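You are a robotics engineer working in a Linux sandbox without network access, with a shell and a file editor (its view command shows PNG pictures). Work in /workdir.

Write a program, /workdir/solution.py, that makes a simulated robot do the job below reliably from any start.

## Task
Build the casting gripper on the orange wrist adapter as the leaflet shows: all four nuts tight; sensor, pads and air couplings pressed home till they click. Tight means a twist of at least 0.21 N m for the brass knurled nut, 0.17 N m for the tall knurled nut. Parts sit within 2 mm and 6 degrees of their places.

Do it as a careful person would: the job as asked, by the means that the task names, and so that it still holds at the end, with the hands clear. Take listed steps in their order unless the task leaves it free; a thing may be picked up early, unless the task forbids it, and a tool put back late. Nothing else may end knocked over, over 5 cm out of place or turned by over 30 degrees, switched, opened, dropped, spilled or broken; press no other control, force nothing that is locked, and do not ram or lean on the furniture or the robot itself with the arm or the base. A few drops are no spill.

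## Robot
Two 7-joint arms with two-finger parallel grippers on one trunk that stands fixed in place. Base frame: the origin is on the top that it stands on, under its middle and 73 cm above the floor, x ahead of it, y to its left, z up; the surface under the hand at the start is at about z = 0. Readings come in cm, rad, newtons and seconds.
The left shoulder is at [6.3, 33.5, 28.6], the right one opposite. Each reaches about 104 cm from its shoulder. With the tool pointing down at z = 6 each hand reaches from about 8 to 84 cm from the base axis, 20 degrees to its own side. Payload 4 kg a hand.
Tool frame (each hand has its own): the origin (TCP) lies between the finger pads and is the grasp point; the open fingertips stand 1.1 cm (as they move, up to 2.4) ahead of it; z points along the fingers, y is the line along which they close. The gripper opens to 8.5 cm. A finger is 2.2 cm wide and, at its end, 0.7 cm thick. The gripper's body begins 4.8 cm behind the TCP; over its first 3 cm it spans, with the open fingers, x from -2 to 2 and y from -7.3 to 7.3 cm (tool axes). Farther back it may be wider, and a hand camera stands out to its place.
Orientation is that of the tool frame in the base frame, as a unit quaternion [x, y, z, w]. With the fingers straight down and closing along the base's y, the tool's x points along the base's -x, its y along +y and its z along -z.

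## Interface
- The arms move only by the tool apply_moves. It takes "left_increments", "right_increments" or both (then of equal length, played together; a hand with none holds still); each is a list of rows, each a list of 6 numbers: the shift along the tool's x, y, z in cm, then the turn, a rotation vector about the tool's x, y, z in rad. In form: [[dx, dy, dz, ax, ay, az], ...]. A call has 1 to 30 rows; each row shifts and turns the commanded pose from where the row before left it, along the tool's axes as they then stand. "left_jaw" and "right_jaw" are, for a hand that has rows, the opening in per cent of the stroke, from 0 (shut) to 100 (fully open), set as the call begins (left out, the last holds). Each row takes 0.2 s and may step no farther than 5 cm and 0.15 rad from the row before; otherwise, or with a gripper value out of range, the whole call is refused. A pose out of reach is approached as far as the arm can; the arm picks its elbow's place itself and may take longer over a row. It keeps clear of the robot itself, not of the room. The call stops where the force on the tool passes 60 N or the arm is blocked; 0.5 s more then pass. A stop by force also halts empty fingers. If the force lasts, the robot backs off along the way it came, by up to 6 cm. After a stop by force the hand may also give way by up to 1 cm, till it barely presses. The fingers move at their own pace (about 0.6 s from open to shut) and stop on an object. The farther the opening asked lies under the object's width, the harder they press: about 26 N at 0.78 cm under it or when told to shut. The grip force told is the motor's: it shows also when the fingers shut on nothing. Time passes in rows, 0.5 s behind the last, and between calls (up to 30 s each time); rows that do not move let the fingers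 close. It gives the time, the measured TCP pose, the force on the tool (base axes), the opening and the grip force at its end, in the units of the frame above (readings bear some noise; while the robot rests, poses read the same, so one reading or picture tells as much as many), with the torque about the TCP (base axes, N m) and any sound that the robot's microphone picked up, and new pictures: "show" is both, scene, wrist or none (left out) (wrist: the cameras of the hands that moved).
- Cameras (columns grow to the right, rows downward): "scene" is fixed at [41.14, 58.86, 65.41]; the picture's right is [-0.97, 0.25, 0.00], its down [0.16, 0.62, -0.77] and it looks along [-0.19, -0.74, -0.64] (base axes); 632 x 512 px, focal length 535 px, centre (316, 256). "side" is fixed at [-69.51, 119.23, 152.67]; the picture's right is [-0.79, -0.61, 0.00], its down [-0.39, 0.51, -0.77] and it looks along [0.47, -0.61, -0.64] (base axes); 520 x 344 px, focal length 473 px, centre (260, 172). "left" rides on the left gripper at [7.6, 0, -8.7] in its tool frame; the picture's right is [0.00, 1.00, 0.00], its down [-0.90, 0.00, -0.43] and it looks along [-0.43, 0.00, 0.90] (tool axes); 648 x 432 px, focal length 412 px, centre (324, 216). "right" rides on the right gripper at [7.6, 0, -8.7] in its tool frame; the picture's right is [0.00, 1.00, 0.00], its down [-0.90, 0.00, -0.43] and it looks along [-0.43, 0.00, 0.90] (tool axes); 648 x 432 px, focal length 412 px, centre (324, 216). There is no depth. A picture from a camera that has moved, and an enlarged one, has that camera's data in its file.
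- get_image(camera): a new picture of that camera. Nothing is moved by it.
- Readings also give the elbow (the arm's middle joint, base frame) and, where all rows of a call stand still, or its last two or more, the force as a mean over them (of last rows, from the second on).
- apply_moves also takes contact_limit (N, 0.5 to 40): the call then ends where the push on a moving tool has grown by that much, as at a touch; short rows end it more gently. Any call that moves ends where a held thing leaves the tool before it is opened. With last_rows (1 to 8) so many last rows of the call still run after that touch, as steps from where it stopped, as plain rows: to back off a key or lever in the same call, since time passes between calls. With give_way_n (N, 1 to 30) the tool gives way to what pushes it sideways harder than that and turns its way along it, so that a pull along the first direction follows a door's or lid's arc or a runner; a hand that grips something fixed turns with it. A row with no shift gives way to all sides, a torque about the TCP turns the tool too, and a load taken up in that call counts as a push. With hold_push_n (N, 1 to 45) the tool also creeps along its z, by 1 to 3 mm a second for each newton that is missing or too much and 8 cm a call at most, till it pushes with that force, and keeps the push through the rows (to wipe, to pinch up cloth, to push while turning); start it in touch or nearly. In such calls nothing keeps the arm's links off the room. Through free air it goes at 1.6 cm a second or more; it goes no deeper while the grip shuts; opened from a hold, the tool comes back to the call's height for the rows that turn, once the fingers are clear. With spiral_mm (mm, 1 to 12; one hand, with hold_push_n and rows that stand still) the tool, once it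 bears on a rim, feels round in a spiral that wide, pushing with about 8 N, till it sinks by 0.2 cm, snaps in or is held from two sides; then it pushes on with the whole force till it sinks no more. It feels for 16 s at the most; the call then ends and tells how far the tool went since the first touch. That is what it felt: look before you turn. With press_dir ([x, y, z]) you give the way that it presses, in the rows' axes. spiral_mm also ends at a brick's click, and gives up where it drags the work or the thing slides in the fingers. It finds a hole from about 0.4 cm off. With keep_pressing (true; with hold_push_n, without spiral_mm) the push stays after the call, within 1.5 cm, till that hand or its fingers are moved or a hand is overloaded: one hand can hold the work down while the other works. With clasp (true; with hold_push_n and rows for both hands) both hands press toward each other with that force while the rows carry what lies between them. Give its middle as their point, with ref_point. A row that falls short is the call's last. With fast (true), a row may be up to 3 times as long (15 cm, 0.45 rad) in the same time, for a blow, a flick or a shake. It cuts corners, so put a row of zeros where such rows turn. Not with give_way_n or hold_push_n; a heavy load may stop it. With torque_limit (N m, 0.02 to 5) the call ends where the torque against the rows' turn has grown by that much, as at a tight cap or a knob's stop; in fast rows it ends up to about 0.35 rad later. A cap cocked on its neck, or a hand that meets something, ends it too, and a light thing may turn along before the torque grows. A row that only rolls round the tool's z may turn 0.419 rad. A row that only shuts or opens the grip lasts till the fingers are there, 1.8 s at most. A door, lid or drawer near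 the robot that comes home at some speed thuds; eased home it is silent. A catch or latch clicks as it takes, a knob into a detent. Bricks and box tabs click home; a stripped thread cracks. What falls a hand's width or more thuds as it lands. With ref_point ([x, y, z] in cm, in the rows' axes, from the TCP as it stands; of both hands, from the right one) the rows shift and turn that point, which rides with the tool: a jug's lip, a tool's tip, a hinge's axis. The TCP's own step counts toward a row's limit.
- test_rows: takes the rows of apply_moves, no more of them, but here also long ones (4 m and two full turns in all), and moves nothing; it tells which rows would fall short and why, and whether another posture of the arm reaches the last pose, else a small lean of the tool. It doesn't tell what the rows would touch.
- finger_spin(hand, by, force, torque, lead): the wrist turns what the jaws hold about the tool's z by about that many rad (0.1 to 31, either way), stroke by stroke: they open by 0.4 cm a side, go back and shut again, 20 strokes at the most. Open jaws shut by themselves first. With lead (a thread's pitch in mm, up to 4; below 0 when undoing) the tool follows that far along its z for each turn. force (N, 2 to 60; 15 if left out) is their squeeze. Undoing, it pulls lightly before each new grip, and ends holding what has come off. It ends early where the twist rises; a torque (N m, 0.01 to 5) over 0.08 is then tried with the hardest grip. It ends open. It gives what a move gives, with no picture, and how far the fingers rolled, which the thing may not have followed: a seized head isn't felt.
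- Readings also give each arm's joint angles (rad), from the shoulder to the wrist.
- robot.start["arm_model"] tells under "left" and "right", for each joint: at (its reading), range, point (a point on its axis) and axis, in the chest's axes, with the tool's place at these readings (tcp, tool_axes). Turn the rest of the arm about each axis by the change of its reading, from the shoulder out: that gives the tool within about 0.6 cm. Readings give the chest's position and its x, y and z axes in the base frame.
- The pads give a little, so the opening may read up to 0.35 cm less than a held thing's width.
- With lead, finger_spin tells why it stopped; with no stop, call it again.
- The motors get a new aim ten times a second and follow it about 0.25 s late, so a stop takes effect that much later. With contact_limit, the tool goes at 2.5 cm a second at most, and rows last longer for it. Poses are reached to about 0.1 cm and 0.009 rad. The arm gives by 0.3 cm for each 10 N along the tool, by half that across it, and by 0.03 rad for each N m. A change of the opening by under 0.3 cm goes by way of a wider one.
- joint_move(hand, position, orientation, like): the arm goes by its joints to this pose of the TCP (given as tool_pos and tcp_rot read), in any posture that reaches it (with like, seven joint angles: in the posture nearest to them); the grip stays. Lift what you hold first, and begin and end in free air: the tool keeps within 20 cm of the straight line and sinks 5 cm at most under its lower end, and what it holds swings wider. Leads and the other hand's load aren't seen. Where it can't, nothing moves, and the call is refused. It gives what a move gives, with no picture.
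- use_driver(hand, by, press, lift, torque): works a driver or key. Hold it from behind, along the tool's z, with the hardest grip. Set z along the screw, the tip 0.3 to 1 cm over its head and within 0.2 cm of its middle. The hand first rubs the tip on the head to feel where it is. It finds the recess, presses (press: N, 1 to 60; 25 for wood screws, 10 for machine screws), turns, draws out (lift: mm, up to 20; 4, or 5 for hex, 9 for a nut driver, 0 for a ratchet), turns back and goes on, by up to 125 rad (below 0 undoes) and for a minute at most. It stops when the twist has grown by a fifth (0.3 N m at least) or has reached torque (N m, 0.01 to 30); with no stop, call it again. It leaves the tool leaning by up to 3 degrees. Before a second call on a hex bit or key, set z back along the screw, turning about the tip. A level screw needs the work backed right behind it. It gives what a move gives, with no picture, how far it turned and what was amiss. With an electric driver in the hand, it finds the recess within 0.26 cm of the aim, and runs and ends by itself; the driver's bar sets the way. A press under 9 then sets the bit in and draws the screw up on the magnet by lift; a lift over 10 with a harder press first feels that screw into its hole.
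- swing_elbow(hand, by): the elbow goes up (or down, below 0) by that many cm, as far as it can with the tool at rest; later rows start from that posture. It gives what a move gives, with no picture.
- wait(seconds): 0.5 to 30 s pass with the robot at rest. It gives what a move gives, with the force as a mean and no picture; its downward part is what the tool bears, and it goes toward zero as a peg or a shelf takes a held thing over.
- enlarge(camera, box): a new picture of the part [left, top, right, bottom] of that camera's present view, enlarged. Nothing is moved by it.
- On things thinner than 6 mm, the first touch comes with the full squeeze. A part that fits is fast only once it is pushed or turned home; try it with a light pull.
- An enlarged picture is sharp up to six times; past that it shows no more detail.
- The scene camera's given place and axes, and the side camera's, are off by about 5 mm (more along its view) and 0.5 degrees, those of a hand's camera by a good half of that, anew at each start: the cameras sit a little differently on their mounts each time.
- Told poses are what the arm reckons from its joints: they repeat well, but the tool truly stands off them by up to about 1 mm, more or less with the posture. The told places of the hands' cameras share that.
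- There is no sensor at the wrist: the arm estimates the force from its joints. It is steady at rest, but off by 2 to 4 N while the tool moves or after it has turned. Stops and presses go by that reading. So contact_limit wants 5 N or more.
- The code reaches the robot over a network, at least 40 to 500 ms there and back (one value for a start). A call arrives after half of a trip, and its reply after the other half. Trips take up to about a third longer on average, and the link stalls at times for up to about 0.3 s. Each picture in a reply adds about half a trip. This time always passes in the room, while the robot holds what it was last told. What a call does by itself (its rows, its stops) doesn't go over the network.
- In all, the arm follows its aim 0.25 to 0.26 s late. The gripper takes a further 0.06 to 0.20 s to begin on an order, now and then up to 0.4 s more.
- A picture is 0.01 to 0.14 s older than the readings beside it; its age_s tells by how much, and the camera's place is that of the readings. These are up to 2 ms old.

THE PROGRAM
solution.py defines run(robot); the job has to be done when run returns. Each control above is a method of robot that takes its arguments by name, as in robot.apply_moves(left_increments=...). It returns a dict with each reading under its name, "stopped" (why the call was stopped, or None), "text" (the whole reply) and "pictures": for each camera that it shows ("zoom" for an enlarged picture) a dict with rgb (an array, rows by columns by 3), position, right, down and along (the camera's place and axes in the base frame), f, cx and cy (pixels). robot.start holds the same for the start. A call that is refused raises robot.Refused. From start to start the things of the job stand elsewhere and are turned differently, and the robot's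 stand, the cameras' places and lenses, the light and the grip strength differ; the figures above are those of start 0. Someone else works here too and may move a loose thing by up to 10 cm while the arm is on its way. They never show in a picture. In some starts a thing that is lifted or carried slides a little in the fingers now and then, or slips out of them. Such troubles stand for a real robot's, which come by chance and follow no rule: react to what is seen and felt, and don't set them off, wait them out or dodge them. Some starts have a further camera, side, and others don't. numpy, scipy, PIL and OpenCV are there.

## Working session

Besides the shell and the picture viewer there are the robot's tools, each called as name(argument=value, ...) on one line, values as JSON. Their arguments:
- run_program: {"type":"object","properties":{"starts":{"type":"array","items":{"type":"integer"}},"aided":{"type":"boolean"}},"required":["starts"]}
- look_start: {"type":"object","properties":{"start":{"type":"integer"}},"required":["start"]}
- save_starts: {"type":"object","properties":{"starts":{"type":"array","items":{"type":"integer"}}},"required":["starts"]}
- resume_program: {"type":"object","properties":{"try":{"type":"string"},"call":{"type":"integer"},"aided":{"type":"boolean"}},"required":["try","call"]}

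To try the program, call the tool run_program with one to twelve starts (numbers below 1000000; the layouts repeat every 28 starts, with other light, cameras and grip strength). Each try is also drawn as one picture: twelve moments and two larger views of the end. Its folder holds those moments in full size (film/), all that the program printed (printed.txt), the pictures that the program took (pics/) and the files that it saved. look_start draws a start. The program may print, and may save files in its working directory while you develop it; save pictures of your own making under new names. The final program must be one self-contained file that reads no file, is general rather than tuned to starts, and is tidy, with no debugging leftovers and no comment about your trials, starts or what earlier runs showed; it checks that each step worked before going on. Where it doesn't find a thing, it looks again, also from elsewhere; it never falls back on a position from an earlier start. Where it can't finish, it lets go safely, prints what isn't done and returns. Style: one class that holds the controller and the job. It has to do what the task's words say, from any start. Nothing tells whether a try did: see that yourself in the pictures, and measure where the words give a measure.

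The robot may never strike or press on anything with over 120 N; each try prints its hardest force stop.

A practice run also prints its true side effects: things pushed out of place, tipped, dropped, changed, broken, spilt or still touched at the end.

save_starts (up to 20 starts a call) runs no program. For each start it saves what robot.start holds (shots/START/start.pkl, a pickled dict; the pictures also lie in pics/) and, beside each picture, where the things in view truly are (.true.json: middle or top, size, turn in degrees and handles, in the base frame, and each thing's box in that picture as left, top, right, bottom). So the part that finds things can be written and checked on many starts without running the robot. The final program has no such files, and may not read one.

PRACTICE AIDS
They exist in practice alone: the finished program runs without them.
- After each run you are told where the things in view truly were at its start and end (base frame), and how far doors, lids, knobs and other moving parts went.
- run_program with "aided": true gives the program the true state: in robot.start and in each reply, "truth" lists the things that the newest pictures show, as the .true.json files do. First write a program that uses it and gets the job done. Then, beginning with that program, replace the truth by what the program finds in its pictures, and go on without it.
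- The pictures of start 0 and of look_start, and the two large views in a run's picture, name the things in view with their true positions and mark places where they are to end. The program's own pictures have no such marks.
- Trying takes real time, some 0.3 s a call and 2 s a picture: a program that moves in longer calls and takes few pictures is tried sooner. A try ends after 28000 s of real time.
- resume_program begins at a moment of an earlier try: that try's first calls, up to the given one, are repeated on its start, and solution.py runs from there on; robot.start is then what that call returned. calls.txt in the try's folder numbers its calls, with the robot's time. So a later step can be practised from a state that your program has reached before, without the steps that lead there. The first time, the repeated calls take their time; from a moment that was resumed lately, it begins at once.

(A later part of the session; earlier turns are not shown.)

```bash
cd /workdir; cat dev/p5c_grasp.py dev/p8_plan.py
```

```text
# ---------------------------------------------------------------- grasps

STANDOFF = 7.5
HOVER = 4.5
TOUCHING = 0.1


def symmetries(kind):
    """The turns about its upright axis that leave a part as it is."""
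    count = {"finger": 1, "body": 2}.get(kind, 24)
    return np.array([pose(axes=turn(2 * np.pi * k / count * EZ)) for k in range(count)])


def tool_poses(point, closing, down, width, pitches, depths, offsets):
    """Poses of the tool on a part, pitched away from down; the fingertips reach past the point by the depths."""
    down = unit(down - closing * (down @ closing))
    tools = np.tile(np.eye(4), (len(pitches), 1, 1))
    tools[:, :3, :3] = np.column_stack([np.cross(closing, down), closing, down]) @ turn(np.outer(pitches, EY))
    tools[:, :3, 3] = point + tools[:, :3, 0] * np.reshape(offsets, (-1, 1)) + tools[:, :3, 2] * np.reshape(depths - fingertip(width), (-1, 1))
    return tools


def make_grip(tool, width, play, cost, **more):
    return Record(tool=tool, width=width, opening=width + 2 * play, cost=cost + 10 * (0.7 - play), **more)


@functools.lru_cache(maxsize=None)
def fitting_grips(kind):
    """The grips, from above, with which a part can be fitted; those that differ only by its symmetry share a plain pose."""
    width, tip = KINDS[kind].width, KINDS[kind].tip
    if kind == "body":
        options = [((0, y, tip + 0.8), EX, pitch, 0.8, 4 * abs(y) + 30 * abs(pitch))
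                   for y in (0, -2.5, 2.5, -5, 5) for pitch in (0, -0.25, 0.25, -0.5, 0.5)]
    elif kind == "finger":
        options = [((x, 0, z), side * EY, 0, 0, cost) for side in (1, -1) for x, z, cost in ((2.2, tip, 0), (1.6, 1.2, 8))]
    else:
        options = [((0, 0, tip + 1.1 * abs(pitch)), EY, pitch, 0, 100 * abs(pitch)) for pitch in (0, -0.12, 0.12)]
    plains = [(tool_poses(point, closing, -EZ, width, [pitch], depth, 0)[0], cost) for point, closing, pitch, depth, cost in options]
    return [make_grip(spin @ plain, width, play, cost, plain=plain)
            for plain, cost in plains for spin in symmetries(kind) for play in (0.7, 0.4)]


def holds(part):
    """Where a part can be held: points on it, each with the line along which the fingers close, the width and a cost."""
    kind, shape = KINDS[part.kind], part.shape
    if part.kind == "body":
        by_its_top = ((0.9 * np.sign(part.frame[2, 0]), 0, 1.7), EZ, 3.4, 4)
        return [((0, y, kind.waist), EX, kind.width, 2.5 * abs(y)) for y in (0, -3, 3, -6, 6)] + [by_its_top]
    if part.kind == "finger":
        return [((0.9, 0, 2.3), EY, 2.4, 0), ((1.1, 0, 1.1), EY, 2.4, 0), ((4.2, 0, 0.45), EY, 2.4, 4),
                ((0.9, 0, 2.5), EX, 1.8, 0), ((3.8, 0, 0.4), EZ, 0.8, 4), ((2.9, 0, 0.4), EX, 5.8, 8)]
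    level = axes_from(EZ, part.frame[2, :3])[:, 1]
    bands = [(kind.waist, kind.width, 0), (kind.waist + 0.3 + 0.2 * (part.kind == "pad"), kind.width, 3)]
    bands += [(1.4, 1.48, 4)] * (part.kind == "tall nut")
    return ([(z * EZ, spin[:3, :3] @ level, width, cost) for z, width, cost in bands for spin in symmetries(part.kind)[:12]]
            + [(shape.middle, EZ, shape.high[2], 4)])


def rests(part, closing, upright):
    """The sides of a part that may point up when it is set down, each with its slant from a true rest."""
    ups, rocks = [EZ, -EZ][:1 + (part.kind == "ring")], KINDS[part.kind].rocks
    if part.kind == "body":
        return [(turn(slant * EY) @ EZ, 0) for slant in ((-rocks, rocks) if closing[2] else (0,)) * upright]
    if upright:
        return [(turn(slant * closing) @ up, abs(slant)) for up in ups for slant in {0, -rocks, rocks} if abs(up @ closing) < 0.1]
    across = np.cross(closing, EZ) if abs(closing[2]) < 0.1 else part.frame[2, :3] * [1, 1, 0]
    ups = [EX, EY, -EY] if part.kind == "finger" else [unit(across), -unit(across)]
    return [(up, 0) for up in ups if abs(up @ closing) < 0.1]


def rocked_upright(shape, frame):
    """The pose that a part takes on the table when it is let go of in this one."""
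    points, tilt = carry(frame, shape.points), angle(frame[:3, 2], EZ)
    swing = tilt * unit(np.cross(frame[:3, 2], EZ))
    return moved(frame, np.r_[0, 0, 0, swing], points[points[:, 2].argmin()]) if tilt < 0.7 else frame


def moving_grips(part, upright, count, random):
    """Grips with which a part can be taken and set down on the table, upright or lying; rest is its pose there."""
    down, askew, found = -part.frame[2, :3], 0.6 if part.kind == "body" else 0.45, []
    options = [(point, side * closing, width, cost, up, slant) for point, closing, width, cost in holds(part) for side in (1, -1)
               if abs(down @ closing) < askew for up, slant in rests(part, closing, upright) if angle(up, -down) < 2.0]
    for point, closing, width, cost, up, slant in options:
        pitches, depths, offsets, plays = random.uniform([-1.15, 0.25, -0.8, 0.3], [1.15, 1, 0.8, 0.9], (count // len(options) + 1, 4)).T
        tools, plays = tool_poses(point, closing, down, width, pitches, depths, offsets), np.minimum(plays, 0.7).round(1)
        leans = np.array([angle(tools[:, :3, 2], way) for way in (down, -up)])
        rest = pose(-np.min(part.shape.points @ up) * EZ, axes_from(up, closing).T)
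        keep = np.flatnonzero(leans.max(axis=0) < 1.15)
        if not len(keep):
            continue
        gaps = np.min([lowest(hands_at(frame @ tools[keep], width + play)) for frame in (rest, part.frame) for play in (0, 1.4)], axis=0)
        keep, gaps = keep[gaps > TOUCHING], gaps[gaps > TOUCHING]
        if len(keep):
            fits = gap_to_things(hands_at(tools[keep], width), [thing(part.shape, pose())]) > -0.07
            costs = cost + 8 * abs(down @ closing) + 18 * slant + 6 * (leans ** 2).sum(axis=0) + 8 * (1 - depths) + 4 * np.abs(offsets)
            found += [make_grip(tools[i], width, plays[i], costs[i] + 12 * max(0.45 - gap, 0), rest=rest)
                      for i, gap in zip(keep[fits], gaps[fits])]
    return found


def dragging_grips(part, count, random):
    """Poses on a part in which the shut fingertips hover just over its top."""
    points, grips = carry(part.frame, part.shape.points), []
    tops, tips = points[points[:, 2] > points[:, 2].max() - 0.25], hand_balls(0.0)
    for bearing, lean, roll, share in random.uniform(0, [2 * np.pi, 1.15, 2 * np.pi, 1], (count, 4)):
        axes = axes_from(np.sin(lean) * heading(bearing) - np.cos(lean) * EZ, heading(roll))
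        low = tips[:, :3] @ axes.T - np.outer(tips[:, 3], EZ)
        low = low[low[:, 2] < low[:, 2].min() + 0.05].mean(axis=0)
        aside = share * (random.choice(tops) - tops.mean(axis=0))
        touch = np.append((tops.mean(axis=0) + aside)[:2], tops[:, 2].max() + 0.2)
        grips.append(Record(tool=inverse(part.frame) @ pose(touch - low, axes), width=0.0, opening=0.0,
                            cost=6 * lean + 10 * np.linalg.norm(aside)))
    return grips


def standoff(tool):
    """The pose from which the hand goes in to grip."""
    return backed(tool, STANDOFF / max(-tool[2, 2], 0.6))


def strain(joints):
    """What a posture costs for fine work: a stretched arm is soft, and joints near their ends leave no room to correct."""
    over = np.abs(joints[..., [0, 3, 6]]) - (1.6, 2.4, 2.6)
    return 25 * np.maximum(1.0 - joints[..., 3], 0) + np.maximum(over, 0) @ (25, 40, 15)


def way_out(part, grip, things):
    """The tool's poses that take a gripped part out from among the things, or None."""
    tool, best = part.frame @ grip.tool, (-0.4, None)
    sideways = [0.35 * EZ + length * heading(a) for length in (2, 4.5, 7) for a in np.arange(8) * np.pi / 4]
    for first in [EZ, -4 * tool[:3, 2], *sideways]:
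        way = [shifted(tool, first), shifted(tool, first + (STANDOFF - first[2]) * EZ)]
        tools = np.array([tool] + through([tool] + way, step=0.5))
        gaps = gap_to_things(placed(tools @ inverse(grip.tool), part_balls(part.shape)), things)
        wanted = np.minimum(gaps[0] - 0.05 + 0.25 * np.linalg.norm(tools[:, :3, 3] - tool[:3, 3], axis=1), 0.25)
        palms = hands_at(tools, grip.width)
        slack = min(np.min(gaps - wanted), 4 * gap_to_things(palms, things).min(), 4 * (gap_to_balls(palms, MAST).min() - SELF_GAP))
        if slack >= 0:
            return way
        best = max(best, (slack, way), key=lambda pair: pair[0])
    return best[1]

    # ------------------------------------------------------------ planning how to take a part

    def seat(self, step):
        """The pose in which a step's part is to end."""
        if step.host is None:
            return self.adapter.frame @ step.seat
        host = self.steps[step.host]
        return (host.part.frame if host.part else self.seat(host)) @ step.seat

    def step_for(self, part):
        """The last step that uses a part of this kind."""
        return [step for step in self.steps if step.kind == part.kind][-1]

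    def things_at(self, step, part):
        """What will stand around a part when its step comes."""
        before = [s for s in self.steps[:step.number] if not s.part]
        gone = {s.kind for s in before} - {step.kind}
        return (self.room + self.furniture + self.fitted + [t for t in self.loose if t is not part and t.kind not in gone]
                + [thing(SHAPES[s.kind], self.seat(s), s.kind) for s in before])

    def takes(self, hand, part, grips, things):
        """The ways in which a hand can take a part with one of the grips, the cheapest first."""
        if not grips:
            return
        tools = part.frame @ np.array([grip.tool for grip in grips])
        widths, openings, costs = np.array([(grip.width, grip.opening, grip.cost) for grip in grips]).T
        gaps, joints = self.room_at(hand, tools, widths, things)
        costs += strain(joints) / 3 + self.effort(hand, joints) / 2
        for share in (0, 0.15, 0.4, 1):
            live = np.flatnonzero(gaps > TOUCHING)
            if len(live):
                stops = [tool + share * (standoff(tool) - tool) for tool in tools[live]]
                gaps[live] = np.minimum(gaps[live], self.room_at(hand, stops, openings[live], things + [part])[0] - share ** 2)
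        costs += 20 * np.maximum(0.6 - gaps, 0)
        for index in sorted(np.flatnonzero(gaps > TOUCHING), key=lambda i: costs[i])[:30]:
            way = way_out(part, grips[index], things)
            if way and self.room_at(hand, way, widths[index], [])[0].min() > 0:
                yield Record(hand=hand, part=part, grip=grips[index], cost=costs[index], gap=gaps[index], place=None)

    def seat_choices(self, hand, step, tools_on_part, things):
        """For each pose of the tool on a part, the cost of fitting it so (inf where it can't be), and its pose in the seat."""
        kind, frames = KINDS[step.kind], self.seat(step) @ symmetries(step.kind)
        released = pose(kind.entered * (step.kind == "ring") * EZ) @ frames
        tools = (released @ np.array(tools_on_part)[:, None]).reshape(-1, 4, 4)
        hovers = pose((kind.rim + HOVER) * EZ) @ tools
        (gaps, joints), (above, _) = (self.room_at(hand, t, kind.width + 0.8, things) for t in (tools, hovers))
        if step.kind != "body":
            uprights = [pose(hover[:3, 3] + 3 * EZ, axes_from(-EZ, hover[:3, 0])) for hover in hovers]
            above[postures(self.arms[hand], uprights)[1] < 0.08] = -FAR
        costs = strain(joints) + 8 * np.maximum(1.2 - gaps, 0) + self.effort(hand, joints) / 2
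        rims, eyes = np.tile(frames[0, :3, 3] + (kind.rim + 0.05) * EZ, (len(tools), 1)), (hovers @ CAMERA)[:, :3, 3]
        costs += 8 * np.any([hidden(t.shape, local(t.frame, rims), local(t.frame, eyes)) for t in things], axis=0)
        costs = np.where((gaps > 0.02) & (above > 1), costs, np.inf).reshape(len(tools_on_part), -1)
        return costs.min(axis=1), frames[costs.argmin(axis=1)]

    def seating_grips(self, step, part):
        """For each hand, the grips with which it can bring a part into its seat, with the cost of that added."""
        grips, found = fitting_grips(step.kind), {}
        plains = {id(grip.plain): grip.plain for grip in grips}
        for hand in HANDS:
            costs = dict(zip(plains, self.seat_choices(hand, step, list(plains.values()), self.things_at(step, part))[0]))
            found[hand] = [Record(**{**vars(grip), "cost": grip.cost + costs[id(grip.plain)]})
                           for grip in grips if costs[id(grip.plain)] < np.inf]
        return found

    def fitting_plan(self, part, step, grips=None):
        """The best way to take a part so that it can go straight into its seat, or None."""
        if part.kind == "ring" and part.frame[2, 2] < 0:
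            part.frame = part.frame @ pose(2 * part.shape.middle, turn(np.pi * EX))
        if tilt_of(part) > 0.55:
            return None
        grips = grips or self.seating_grips(step, part)
        plans = [next(self.takes(hand, part, grips[hand], self.things_at(step, part)), None) for hand in HANDS]
        return min(filter(None, plans), key=lambda plan: plan.cost, default=None)

    def free_places(self, hand, part, grip, things):
        """Poses on the table in which the hand can leave a part that it holds so, the handiest first."""
        spots = carry(self.adapter.frame, list(itertools.product(np.arange(-26, 16, 3), np.arange(-46, 46, 3), [0])))
        standing = [t for t in things if t.shape is not TABLE]
        probes = np.column_stack([spots + EZ, np.zeros(len(spots))])[:, None]
        room = np.minimum(gap_to_things(probes, standing), gap_to_balls(probes, MAST) - 8)
        reach = np.linalg.norm((spots - self.arms[hand].shoulder)[:, :2], axis=1)
        costs = (np.linalg.norm(spots - middle_of(part), axis=1) + np.linalg.norm(spots - self.adapter.frame[:3, 3], axis=1)) / 15
        costs += 2 * (FAR - room) + np.maximum(np.abs(reach - 42) - 12, 0) / 2
        order = [i for i in np.argsort(costs) if room[i] > 4 and spots[i, 0] > 8]
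        rest = shifted(grip.rest, -carry(grip.rest, part.shape.middle) * [1, 1, 0])
        for some in (order[k:k + 25] for k in range(0, len(order), 25)):
            frames = np.array([pose(spots[i], turn(a * EZ)) @ rest for i in some for a in np.arange(12) * np.pi / 6])
            gaps, joints = self.room_at(hand, frames @ grip.tool, grip.opening, standing)
            above = np.minimum(*(self.room_at(hand, tools, grip.opening, things)[0] for tools in
                                 (pose(STANDOFF * EZ) @ frames @ grip.tool, [standoff(tool) for tool in frames @ grip.tool])))
            around = gap_to_things(placed(frames, part_balls(part.shape)), standing)
            worth = costs[some].repeat(12) + strain(joints) + self.effort(hand, joints) / 2
            yield from (frames[i] for i in np.argsort(worth) if gaps[i] > 1.2 and above[i] > 1.2 and around[i] > 2.5)

    def moving_plan(self, part, things, counts=(2500, 12000), may_lie=True):
        """The best way to set a part down where it can be taken for fitting, or at least be set upright from; or None."""
        step = self.step_for(part)
        seating = self.seating_grips(step, part)

        def leads_on(place, upright, most):
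            there, part.frame = part.frame, rocked_upright(part.shape, place)
            onward = self.fitting_plan(part, step, seating) if upright else self.moving_plan(part, things, (1500,), False)
            part.frame = there
            return onward and onward.gap > TOUCHING + 0.05 and onward.cost < most

        for (count, most), upright in itertools.product(zip(counts * any(seating.values()), (40, np.inf)), (True, False)[:1 + may_lie]):
            grips = moving_grips(part, upright, count, self.random)
            plans = [plan for hand in HANDS for plan in itertools.islice(self.takes(hand, part, grips, things), 3)]
            for plan in sorted(plans, key=lambda plan: plan.cost):
                places = itertools.islice(self.free_places(plan.hand, part, plan.grip, things), 0, 60 if may_lie else 1, 7)
                plan.place = next((place for place in places if not may_lie or leads_on(place, upright, most)), None)
                if plan.place is not None:
                    return plan
        return None

    def unblocking_plan(self, part):
        """A way to take one of a part's loose neighbours away from it, or None."""
        keep_off = thing(make_shape(rod(14, -1, 0.1, "others"), spacing=4), pose(middle_of(part) * [1, 1, 0]))
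        neighbours = [other for other in nearby(part, self.loose, 5.9) if other is not part]
        for other in sorted(neighbours, key=lambda t: gap_to_place(middle_of(part), [t])):
            plan = self.moving_plan(other, self.things(without=other) + [keep_off], (2500,))
            if plan:
                return plan
        return None

    def dragging_plan(self, part):
        """A way to drag a part that no grip reaches into the open, with the shut fingertips on its top; or None."""
        things, shares = self.things(without=part), np.array([0.15, 0.4, 1])
        ways = [5 * heading(a) for a in np.arange(16) * np.pi / 8]
        room = [gap_to_things(placed([shifted(part.frame, share * way + 0.3 * EZ) for share in shares], part_balls(part.shape)), things[1:])
                for way in ways]
        way, grips = ways[np.argmax(np.dot(room, 1 / shares))], dragging_grips(part, 400, self.random)
        for plan in sorted((plan for hand in HANDS for plan in self.takes(hand, part, grips, things)), key=lambda plan: plan.cost):
            passed = [shifted(part.frame, share * way - 0.3 * EZ) @ plan.grip.tool for share in shares]
            if self.room_at(plan.hand, passed, 0, things)[0].min() > 0:
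                plan.place = shifted(part.frame, way)
                return plan
        return None

    def plan_for(self, step):
        """What to do next toward a step: fit one of its parts, set one upright or in reach, or clear the way to one."""
        parts = [part for part in self.loose if part.kind == step.kind]
        for planner in (lambda part: self.fitting_plan(part, step), lambda part: self.moving_plan(part, self.things(without=part)),
                        self.unblocking_plan, self.dragging_plan):
            plans = list(filter(None, map(planner, parts)))
            if plans:
                return min(plans, key=lambda plan: plan.cost + 20 * (plan.part.score < 1.5 * SURE))
        raise RuntimeError(f"no hand can take the {step.kind}")

    def early_plan(self, part):
        """A way to move a part now, if the growing gripper would hem it in; else None."""
        step = self.step_for(part)
        if step.number < 2 or not nearby(part, [self.adapter], 5.9):
            return None
        later = self.fitting_plan(part, step)
        if later and later.gap > 0.25:
            return None
        plan = self.moving_plan(part, self.things(without=part))
        if plan or later or self.moving_plan(part, self.things_at(step, part)):
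            return plan
        return self.unblocking_plan(part) or self.dragging_plan(part)
```

```bash
cd /workdir; cat dev/p9_job.py
```

```text
    # ------------------------------------------------------------ taking a part and putting it down

    def settle(self, hand, goal, near, true, opening=None):
        """Brings the tool within near cm and true rad of a goal, aiming past it by what the arm falls short."""
        aim = goal
        for _ in range(4):
            if self.move(hand, aim, opening, step=0.5, contact_limit=15):
                raise RuntimeError(f"the {hand} hand met something as it took aim")
            distance, twist = apart(self.tool(hand), goal)
            if distance < near and twist < true:
                break
            aim = goal @ inverse(self.tool(hand)) @ aim

    def take(self, plan):
        """Looks at a part from close by, grips it and lifts it out from among the other things."""
        hand, part, grip, things = plan.hand, plan.part, plan.grip, self.things(without=plan.part)
        self.travel(hand, standoff(part.frame @ grip.tool), grip.opening)
        self.confirm(part, self.look(hand, middle_of(part), part.shape.radius + 3))
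        if not any(self.takes(hand, part, [grip], things)):
            raise RuntimeError(f"the {part.kind} needs another grip")
        goal = part.frame @ grip.tool
        self.settle(hand, standoff(goal), 0.2, 0.02)
        self.move(hand, goal @ inverse(standoff(goal)) @ self.aim(hand), contact_limit=9)
        if apart(self.tool(hand), goal)[0] > 0.45:
            raise RuntimeError(f"the {hand} hand met something on its way to the {part.kind}")
        self.play(hand, [self.aim(hand)], 0)
        if not -0.45 < self.width(hand) - grip.width < 0.3:
            self.play(hand, [self.aim(hand)], grip.opening)
            self.lose(part)
            raise RuntimeError(f"the {hand} hand did not get hold of the {part.kind}")
        miss = inverse(goal) @ self.tool(hand)
        part.in_hand = inverse(grip.tool @ pose(miss[:3, 3] * [1, 0, 1], turn(turn_vector(miss[:3, :3]) * EY)))
        part.grip, self.held[hand] = grip, part
        self.loose = [t for t in self.loose if t is not part]
        if self.play(hand, through([self.aim(hand)] + way_out(part, grip, things), step=1.0), contact_limit=20):
            raise RuntimeError(f"the {part.kind} caught on something")

    def measure_hold(self, hand, view):
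        """Learns from a view how the part sits in the fingers; tells whether it has slid."""
        part = self.held[hand]
        before = view.tool @ part.in_hand
        frame, shown = held_pose(part.shape, before, view)
        if shown < 0.33:
            raise RuntimeError(f"the {part.kind} does not sit in the fingers as it should")
        part.in_hand = inverse(view.tool) @ frame
        distance, twist = apart(before, frame)
        return distance > 0.6 or twist > 0.12

    def height(self, hand, place):
        """How high the held part is over a place."""
        return (self.tool(hand) @ self.held[hand].in_hand)[2, 3] - place[2, 3]

    def lower(self, hand, by, step, force):
        """Lowers the hand in short steps, till it pushes with a force at the most."""
        return self.move(hand, shifted(self.aim(hand), -by * EZ), step=step, contact_limit=force)

    def release(self, hand, opening):
        self.held[hand] = None
        self.play(hand, [self.aim(hand)], opening)

    def withdraw(self, hand):
        """Backs the hand out, along its fingers or with a load upward, as far as the arm's joints allow."""
        arm, here = self.arms[hand], self.aim(hand)
        path = line(here, shifted(here, STANDOFF * EZ) if self.held[hand] else standoff(here), step=2)
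        joints, misses = follow(arm, self.joints(hand), path)
        able = (misses < 2e-3) & (joint_room(arm, joints) > 0.02) & (joints[:, 3] > 0.2)
        self.play(hand, path[:np.argmin(np.append(able[1:], False))])

    def put_down(self, hand, place, measure=True):
        """Leaves the held part on the table, in about this pose; one that has swung far in the fingers must be looked for."""
        part = self.held[hand]
        planned = place @ inverse(part.in_hand)
        self.travel(hand, shifted(planned, STANDOFF * EZ))
        if measure:
            self.measure_hold(hand, self.look(hand))
        goal = place @ inverse(part.in_hand)
        swung = apart(goal, planned)[1] > 0.3 or self.room_at(hand, [shifted(goal, 1.5 * EZ)], part.grip.width, self.things())[0][0] < 0
        if swung:
            goal, part.in_hand = planned, inverse(planned) @ place
        self.move(hand, raised(shifted(goal, 0.8 * EZ), goal[2, 3] + 0.4 - lowest(hands_at([goal], part.grip.width))[0]),
                  step=0.5, contact_limit=12)
        for _ in range(2):
            if self.height(hand, place) > 0.25:
                self.lower(hand, self.height(hand, place) + 0.35, 0.12, 5)
        part.frame, part.views = rocked_upright(part.shape, place), []
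        self.release(hand, part.grip.width + 1.4)
        self.loose.append(part)
        if swung:
            self.lose(part)
        self.withdraw(hand)

    def put_aside(self, hand):
        """Leaves the held part in a free place, standing as well as the grip allows."""
        part, grip = self.held[hand], self.held[hand].grip
        rest = getattr(grip, "rest", pose())
        grip = Record(tool=inverse(part.in_hand), opening=grip.width + 1.4, rest=rest)
        place = next(self.free_places(hand, part, grip, self.things()), None)
        if place is None:
            raise RuntimeError(f"there is no place for the {part.kind}")
        self.put_down(hand, place, measure=False)

    def drag(self, plan):
        """Bears lightly on a part with the shut fingertips and drags it; where it ends is left to be seen."""
        hand, part = plan.hand, plan.part
        tools = [shifted(frame, -0.4 * EZ) @ plan.grip.tool for frame in (part.frame, plan.place)]
        self.travel(hand, standoff(tools[0]), 0)
        self.lose(part)
        if not self.move(hand, backed(tools[0], 1.5), contact_limit=9):
            self.play(hand, through([self.aim(hand)] + tools, step=0.3), contact_limit=22)
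        self.withdraw(hand)

    def shift_part(self, plan):
        if plan.grip.width:
            self.take(plan)
            self.put_down(plan.hand, plan.place)
        else:
            self.drag(plan)

    # ------------------------------------------------------------ fitting a part

    def seen_motion(self, view, step, screens):
        """The motion from where the step's seat is thought to be to where a view shows it."""
        motion = best_motion(self.fitted, [view], (0.5, 0.4, 0.3, 0.2, 0.15, 0.1, 0.07), (0.15, 0.15, 0.05, 0.002, 0.002, 0.005), screens)
        if step.host is None:
            return motion
        host = self.steps[step.host].part
        others = [thing(t.shape, motion @ t.frame) for t in self.fitted if t is not host]
        return best_motion([thing(host.shape, motion @ host.frame)], [view], (0.12, 0.08, 0.06),
                           (0.05, 0.05, 0.02, 0.002, 0.002, 0.01), screens + others) @ motion

    def feel_for_seat(self, hand):
        """Bears lightly on the held part and leads it round in a spiral; tells whether it sank, is caught or slides freely."""
        middle, passed = shifted(self.aim(hand), -0.3 * EZ), [self.tool(hand)[:3, 3]]
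        for k in range(22):
            self.move(hand, shifted(middle, (0.1 + 0.025 * k) * heading(k * np.pi / 3)), step=0.15)
            passed.append(self.tool(hand)[:3, 3])
            if passed[-1][2] < passed[0][2] - 0.2:
                self.move(hand, pose([*passed[-1][:2], middle[2, 3]], middle[:3, :3]))
                return "sank"
        self.move(hand, shifted(middle, 0.3 * EZ))
        return "caught" if np.ptp(passed, axis=0)[:2].max() < 0.62 else "free"

    def work_in(self, hand, kind, seat):
        """Bears lightly on the ring and leads it round in a small spiral, in which it slips into its snug recess."""
        middle = shifted(self.aim(hand), (kind.rim - 0.3 - self.height(hand, seat)) * EZ)
        self.move(hand, middle, step=0.15)
        self.play(hand, [shifted(middle, min(0.08 + 0.025 * k, 0.45) * heading(k * np.pi / 3)) for k in range(24)] + [middle])
        self.lower(hand, self.height(hand, seat) + 0.2, 0.1, 7)
        return self.height(hand, seat) < kind.rim - 0.11

    def dip_over_ring(self, hand, seat):
        """Dips the body, from one side of its play on the studs after another, till it goes over the ring and home."""
        middle = shifted(self.aim(hand), (1.0 - self.height(hand, seat)) * EZ)
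        for k in range(20):
            side = bool(k) * heading(2.6 * k)
            dip = [0 * side, 0.45 * side, 0.25 * side, 0.25 * side - 0.75 * EZ] if k else [-0.75 * EZ]
            self.play(hand, through([self.aim(hand)] + [shifted(middle, by) for by in dip], step=0.2))
            if self.height(hand, seat) < 0.5:
                self.move(hand, shifted(middle, -0.8 * EZ), step=0.2)
                self.move(hand, shifted(middle, -1.3 * EZ), step=0.2)
                if self.height(hand, seat) < 0.3:
                    return True
        return False

    def enter(self, hand, kind, seat):
        """Lowers the held part into its seat, as far as it goes without force; tells whether it got there."""
        goal = shifted(seat, (kind.rim + 0.4) * EZ) @ inverse(self.held[hand].in_hand)
        self.settle(hand, goal, 0.07, 0.004 if self.held[hand].kind == "body" else 0.012)
        if self.held[hand].kind == "ring":
            return self.work_in(hand, kind, seat)
        for attempt, force in enumerate((6, 12, 12, 12, 16)):
            felt = attempt > 1 and self.feel_for_seat(hand)
            if felt == "free":
                return False
            self.lower(hand, self.height(hand, seat) - kind.entered + 0.35, 0.2, 22 if felt == "caught" else force)
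            height = self.height(hand, seat)
            if felt == "caught" or height < kind.entered + 0.3:
                return height < kind.rim - 0.15 and (self.held[hand].kind != "body" or self.dip_over_ring(hand, seat))
        return False

    def insert(self, hand, step):
        """Brings the held part over its seat, aims by a view of both and enters it; returns the seat as seen."""
        part, kind = self.held[hand], KINDS[step.kind]
        for _ in range(5):
            (cost,), (seat,) = self.seat_choices(hand, step, [shifted(inverse(part.in_hand), 0.3 * EZ)], self.things())
            if cost == np.inf:
                break
            self.travel(hand, shifted(seat, (kind.rim + HOVER) * EZ) @ inverse(part.in_hand))
            view = self.look(hand)
            if self.measure_hold(hand, view):
                continue
            seat = self.seen_motion(view, step, [thing(part.shape, view.tool @ part.in_hand)]) @ seat
            if self.enter(hand, kind, seat):
                return seat
            self.move(hand, raised(self.aim(hand), view.tool[2, 3]), step=0.5)
        raise RuntimeError(f"the {step.kind} does not go into its seat")

    def press_home(self, hand, step, seat):
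        """Presses a part in with the shut fingertips; tells whether it clicked or, having no catch, is felt to be down."""
        kind, home = KINDS[step.kind], "snap" in self.sounds
        down = seat[:3, 3] + (SHAPES[step.kind].high[2] + fingertip(0)) * EZ
        over = pose(down + (kind.entered + 0.8) * EZ, axes_from(-EZ, self.aim(hand)[:3, 0]))
        for force in (28, 38) if kind.clicks else (12, 20):
            if not home:
                self.move(hand, raised(self.aim(hand), over[2, 3]), step=1.5)
                self.settle(hand, over, 0.1, 0.02, opening=0)
                self.lower(hand, 3, 0.2, force)
                home = "snap" in self.sounds if kind.clicks else abs(self.tool(hand)[2, 3] - down[2]) < 0.3
        return home

    def roll_room(self, hand, axis, opening):
        """The rolls about its axis that the tool can take from this pose, in steps, in the way that tightens."""
        arm, ends = self.arms[hand], []
        for sign in (-1, 1):
            tools = np.array([axis @ pose(axes=turn(sign * ROLL_STEP * k * EZ)) for k in range(1, 27)])
            joints = follow(arm, self.joints(hand), tools)[0][1:]
            free = (joint_room(arm, joints) > 0.12) & (sag(arm, joints) < 2.5 * MOST_SAG)
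            free &= self.clearance(hand, tools, joints, opening, self.things()) > 0.05
            other = self.arm_balls(OTHER[hand], self.joints(OTHER[hand]))[0]
            free &= gap_to_balls(self.arm_balls(hand, joints), other) > 2 * SELF_GAP
            ends.append(sign * np.argmin(np.append(free, False)))
        return max(ends[0], ends[1] - 26), ends[1]

    def nut_grip(self, hand, step, seat):
        """The pose of the tool on the knurl of a nut, upright and turned as it is now."""
        kind = KINDS[step.kind]
        return pose(seat[:3, 3] + (kind.tip + 0.15 + fingertip(kind.width)) * EZ, axes_from(-EZ, self.aim(hand)[:3, 0]))

    def run_down(self, hand, step, seat):
        """Turns a nut that stands on its stud most of the way down, in long strokes with a light grip."""
        kind, axis = KINDS[step.kind], self.nut_grip(hand, step, seat)
        loose, light = kind.width + 0.7, kind.width - 0.55
        self.move(hand, axis, step=1.0)
        first, last = self.roll_room(hand, axis, loose)
        rolled = [axis @ pose(axes=turn(ROLL_STEP * k * EZ)) for k in range(first, last + 1)]
        at, left, stops = -first, FREE_RUN, 0
        while left > 0 and stops < 3 and len(rolled) > 6:
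            stroke = rolled[at:][:int(left / ROLL_STEP) + 2]
            stops += bool(self.play(hand, stroke[:1] * 2 + [shifted(tool, -0.1 * EZ) for tool in stroke], light, torque_limit=0.65))
            if self.width(hand) < light + 0.1:
                raise RuntimeError(f"the {step.kind} does not stand on its stud")
            end = min(range(at, at + len(stroke)), key=lambda k: (apart(rolled[k], self.tool(hand))[1]))
            left -= ROLL_STEP * (end - at)
            at = 0 if left > 0 else min(end, len(rolled) // 2)
            self.play(hand, [self.aim(hand)] * 2 + rolled[at:end + 1][::-1], loose)

    def tighten(self, hand, step, seat):
        """Turns a nut till its twist has risen well past what counts as tight; tells whether it has."""
        kind = KINDS[step.kind]
        for margin in (1.7, 1.7, 1.4, 1.25):
            self.move(hand, self.nut_grip(hand, step, seat), kind.width + 0.7, step=1.0)
            stopped = self.call("finger_spin", hand=hand, by=16, force=15, torque=margin * kind.twist, lead=10 * THREAD_PITCH)["stopped"]
            self.aims[hand], self.openings[hand] = self.told(hand), self.width(hand)
            if "twist" in str(stopped) or "nothing" in str(stopped):
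                return "twist" in stopped
        return False

    def seen_in_seat(self, hand, step, seat):
        """The seat itself if views show a step's part in it; else the pose near it in which they show the part, or None."""
        shape, kind, views = SHAPES[step.kind], KINDS[step.kind], []
        for view in self.seat_views(hand, thing(shape, seat)):
            view.camera = inverse(self.seen_motion(view, step, [thing(shape, seat)])) @ view.camera
            views.append(view)
            frames = [fit(shape, shifted(seat, up * EZ), views, (0.2, 0.15, 0.1, 0.08, 0.06), (0.08, 0.08, 0.1, 0.01, 0.01, 0.02), self.fitted)
                      for up in (0, 0.3, 0.6, kind.rim)]
            scores = [agreement(shape, frame, views, 0.07, self.fitted) for frame in frames]
            best = np.argmax(np.dot(scores, (1, -0.3)))
            distance, twist = apart(frames[best], seat)
            shown = np.divide(*scores[best]) > 0.33 - 0.05 * len(views)
            if shown and distance < 0.22 and twist < 0.08:
                return seat
        return frames[best] if shown else None

    def seat_views(self, hand, part):
        """Views of a part on the gripper: from where the hand is, then from low down on further sides."""
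        views = [self.look(hand)]
        yield views[0]
        for _ in range(2):
            view = self.close_view(middle_of(part), part.shape.radius + 3, views, slope=0.5)
            if view:
                views.append(view)
                yield view

    def make_fast(self, hand, step, seat):
        """Tightens a part or presses it home and backs off; tells whether it was felt to be fast, or None if it needs neither."""
        kind = KINDS[step.kind]
        means = self.tighten if kind.twist else self.press_home if kind.clicks or step.kind == "ring" else None
        fast = means and means(hand, step, seat)
        self.withdraw(hand)
        return fast

    def true_seat(self, step, frame):
        """The pose in a step's seat that is turned most like this one."""
        return min(self.seat(step) @ symmetries(step.kind), key=lambda seat: apart(seat, frame)[1])

    def finish(self, hand, step, part):
        """Makes a loose part fast in the seat in which it stands, and checks by eye that it is in its place."""
        kind, true_seat = KINDS[step.kind], self.true_seat(step, part.frame)
        seat = pose([*part.frame[:2, 3], true_seat[2, 3]], true_seat[:3, :3])
        try:
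            if kind.twist:
                self.run_down(hand, step, seat)
            fast, over = self.make_fast(hand, step, seat), self.aim(hand)
            seen = self.seen_in_seat(hand, step, true_seat)
            if fast is not None and seen is not None and seen is not true_seat:
                self.travel(hand, over, kind.width + 0.8)
                fast = self.make_fast(hand, step, seat)
                seen = self.seen_in_seat(hand, step, true_seat)
        except RuntimeError:
            self.lose(part)
            raise
        if fast or (seen is true_seat and (fast is None or kind.clicks)):
            self.loose = [t for t in self.loose if t is not part]
            step.part, part.frame = part, true_seat
            self.fitted.append(part)
            return
        if seen is None:
            self.lose(part)
        else:
            part.frame, part.views = seen, []
        raise RuntimeError(f"the {step.kind} is not fast in its place")

    def fit_part(self, hand, step):
        """Seats the held part and lets go of it."""
        part, kind, self.sounds, step.resumed = self.held[hand], KINDS[step.kind], "", 0
        seat = self.insert(hand, step)
        if kind.clicks:
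            self.lower(hand, 1.6, 0.2, 22)
        part.frame = pose([*(self.tool(hand) @ part.in_hand)[:2, 3], seat[2, 3]], seat[:3, :3])
        self.release(hand, kind.width + 0.8)
        self.loose.append(part)
        self.finish(hand, step, part)

    def stands_in_seat(self, step, part):
        """Whether a loose part is worth finishing where it is; one that is screwed or clicked down always is."""
        kind, seat = KINDS[step.kind], self.true_seat(step, part.frame)
        (x, y, z), twist = part.frame[:3, 3] - seat[:3, 3], apart(part.frame, seat)[1]
        caught = (kind.twist or kind.clicks) and z < 0.25
        return part.kind == step.kind and np.hypot(x, y) < 0.35 and twist < 0.25 and z < kind.entered + 0.3 and (caught or not step.resumed)

    def resume(self, step, part):
        """Goes on with a part that was left standing in its seat."""
        kind, tool, self.sounds = KINDS[step.kind], fitting_grips(step.kind)[0].plain, ""
        choices = [(*self.seat_choices(hand, step, [tool], self.things(without=part)), hand) for hand in HANDS]
        _, (seat,), hand = min(choices, key=lambda choice: choice[0])
        step.resumed += 1
        self.travel(hand, shifted(seat, (kind.rim + HOVER) * EZ) @ tool, kind.width + 0.8)
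        self.finish(hand, step, part)

    # ------------------------------------------------------------ the job

    def recover(self):
        """Backs both hands out of whatever they are near, and sets down what they hold."""
        for hand in HANDS:
            if gap_to_things(hands_at([self.tool(hand)], self.width(hand)), self.surroundings())[0] < 0.5:
                with contextlib.suppress(RuntimeError):
                    self.withdraw(hand)
            if self.held[hand]:
                self.put_aside(hand)

    def persist(self, piece_of_work, *arguments):
        """Repeats a piece of work till it tells that it is done, recovering from what goes wrong."""
        troubles, self.dead_ends = [], {hand: [] for hand in HANDS}
        for _ in range(ROUNDS):
            try:
                if troubles:
                    self.recover()
                if piece_of_work(*arguments):
                    return
            except SETBACKS as trouble:
                troubles.append(str(trouble))
                print(f"Setback: {trouble}.")
                if troubles.count(str(trouble)) > 4 and "slipped" not in str(trouble):
                    break
        raise RuntimeError("the setbacks do not end")

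    def clear_adapter(self):
        """Moves one of the parts that the growing gripper would hem in; tells whether none is left."""
        self.find_lost()
        plan = next(filter(None, map(self.early_plan, self.loose)), None)
        if plan:
            self.shift_part(plan)
        return not plan

    def advance(self, step):
        """Does the next thing toward a step; tells whether the step is done."""
        self.find_lost()
        if not any(part.kind == step.kind for part in self.loose):
            self.search(step.kind)
        if not any(part.kind == step.kind for part in self.loose):
            raise RuntimeError(f"the {step.kind} is nowhere to be seen")
        for part in self.loose:
            if self.stands_in_seat(step, part):
                self.resume(step, part)
                return True
        plan = self.plan_for(step)
        if plan.place is not None:
            self.shift_part(plan)
            return False
        self.take(plan)
        self.fit_part(plan.hand, step)
        return True

    def stand_clear(self):
        """Leaves both hands empty and well away from the gripper."""
        self.recover()
        for hand in HANDS * bool(self.adapter):
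            self.make_way(hand, np.array([[*middle_of(self.adapter), 15]]))
        return True

    def build(self):
        try:
            self.persist(self.survey)
            self.persist(self.clear_adapter)
            for step in self.steps:
                self.persist(self.advance, step)
        except RuntimeError as trouble:
            print(f"Giving up: {trouble}.")
        try:
            self.persist(self.stand_clear)
        except RuntimeError:
            print("The hands could not be taken clear.")
        undone = [step.kind for step in self.steps if not step.part]
        print("Not fitted: " + ", ".join(undone) + "." if undone else "The gripper is built.")


def run(robot):
    CastingGripperJob(robot).build()
```

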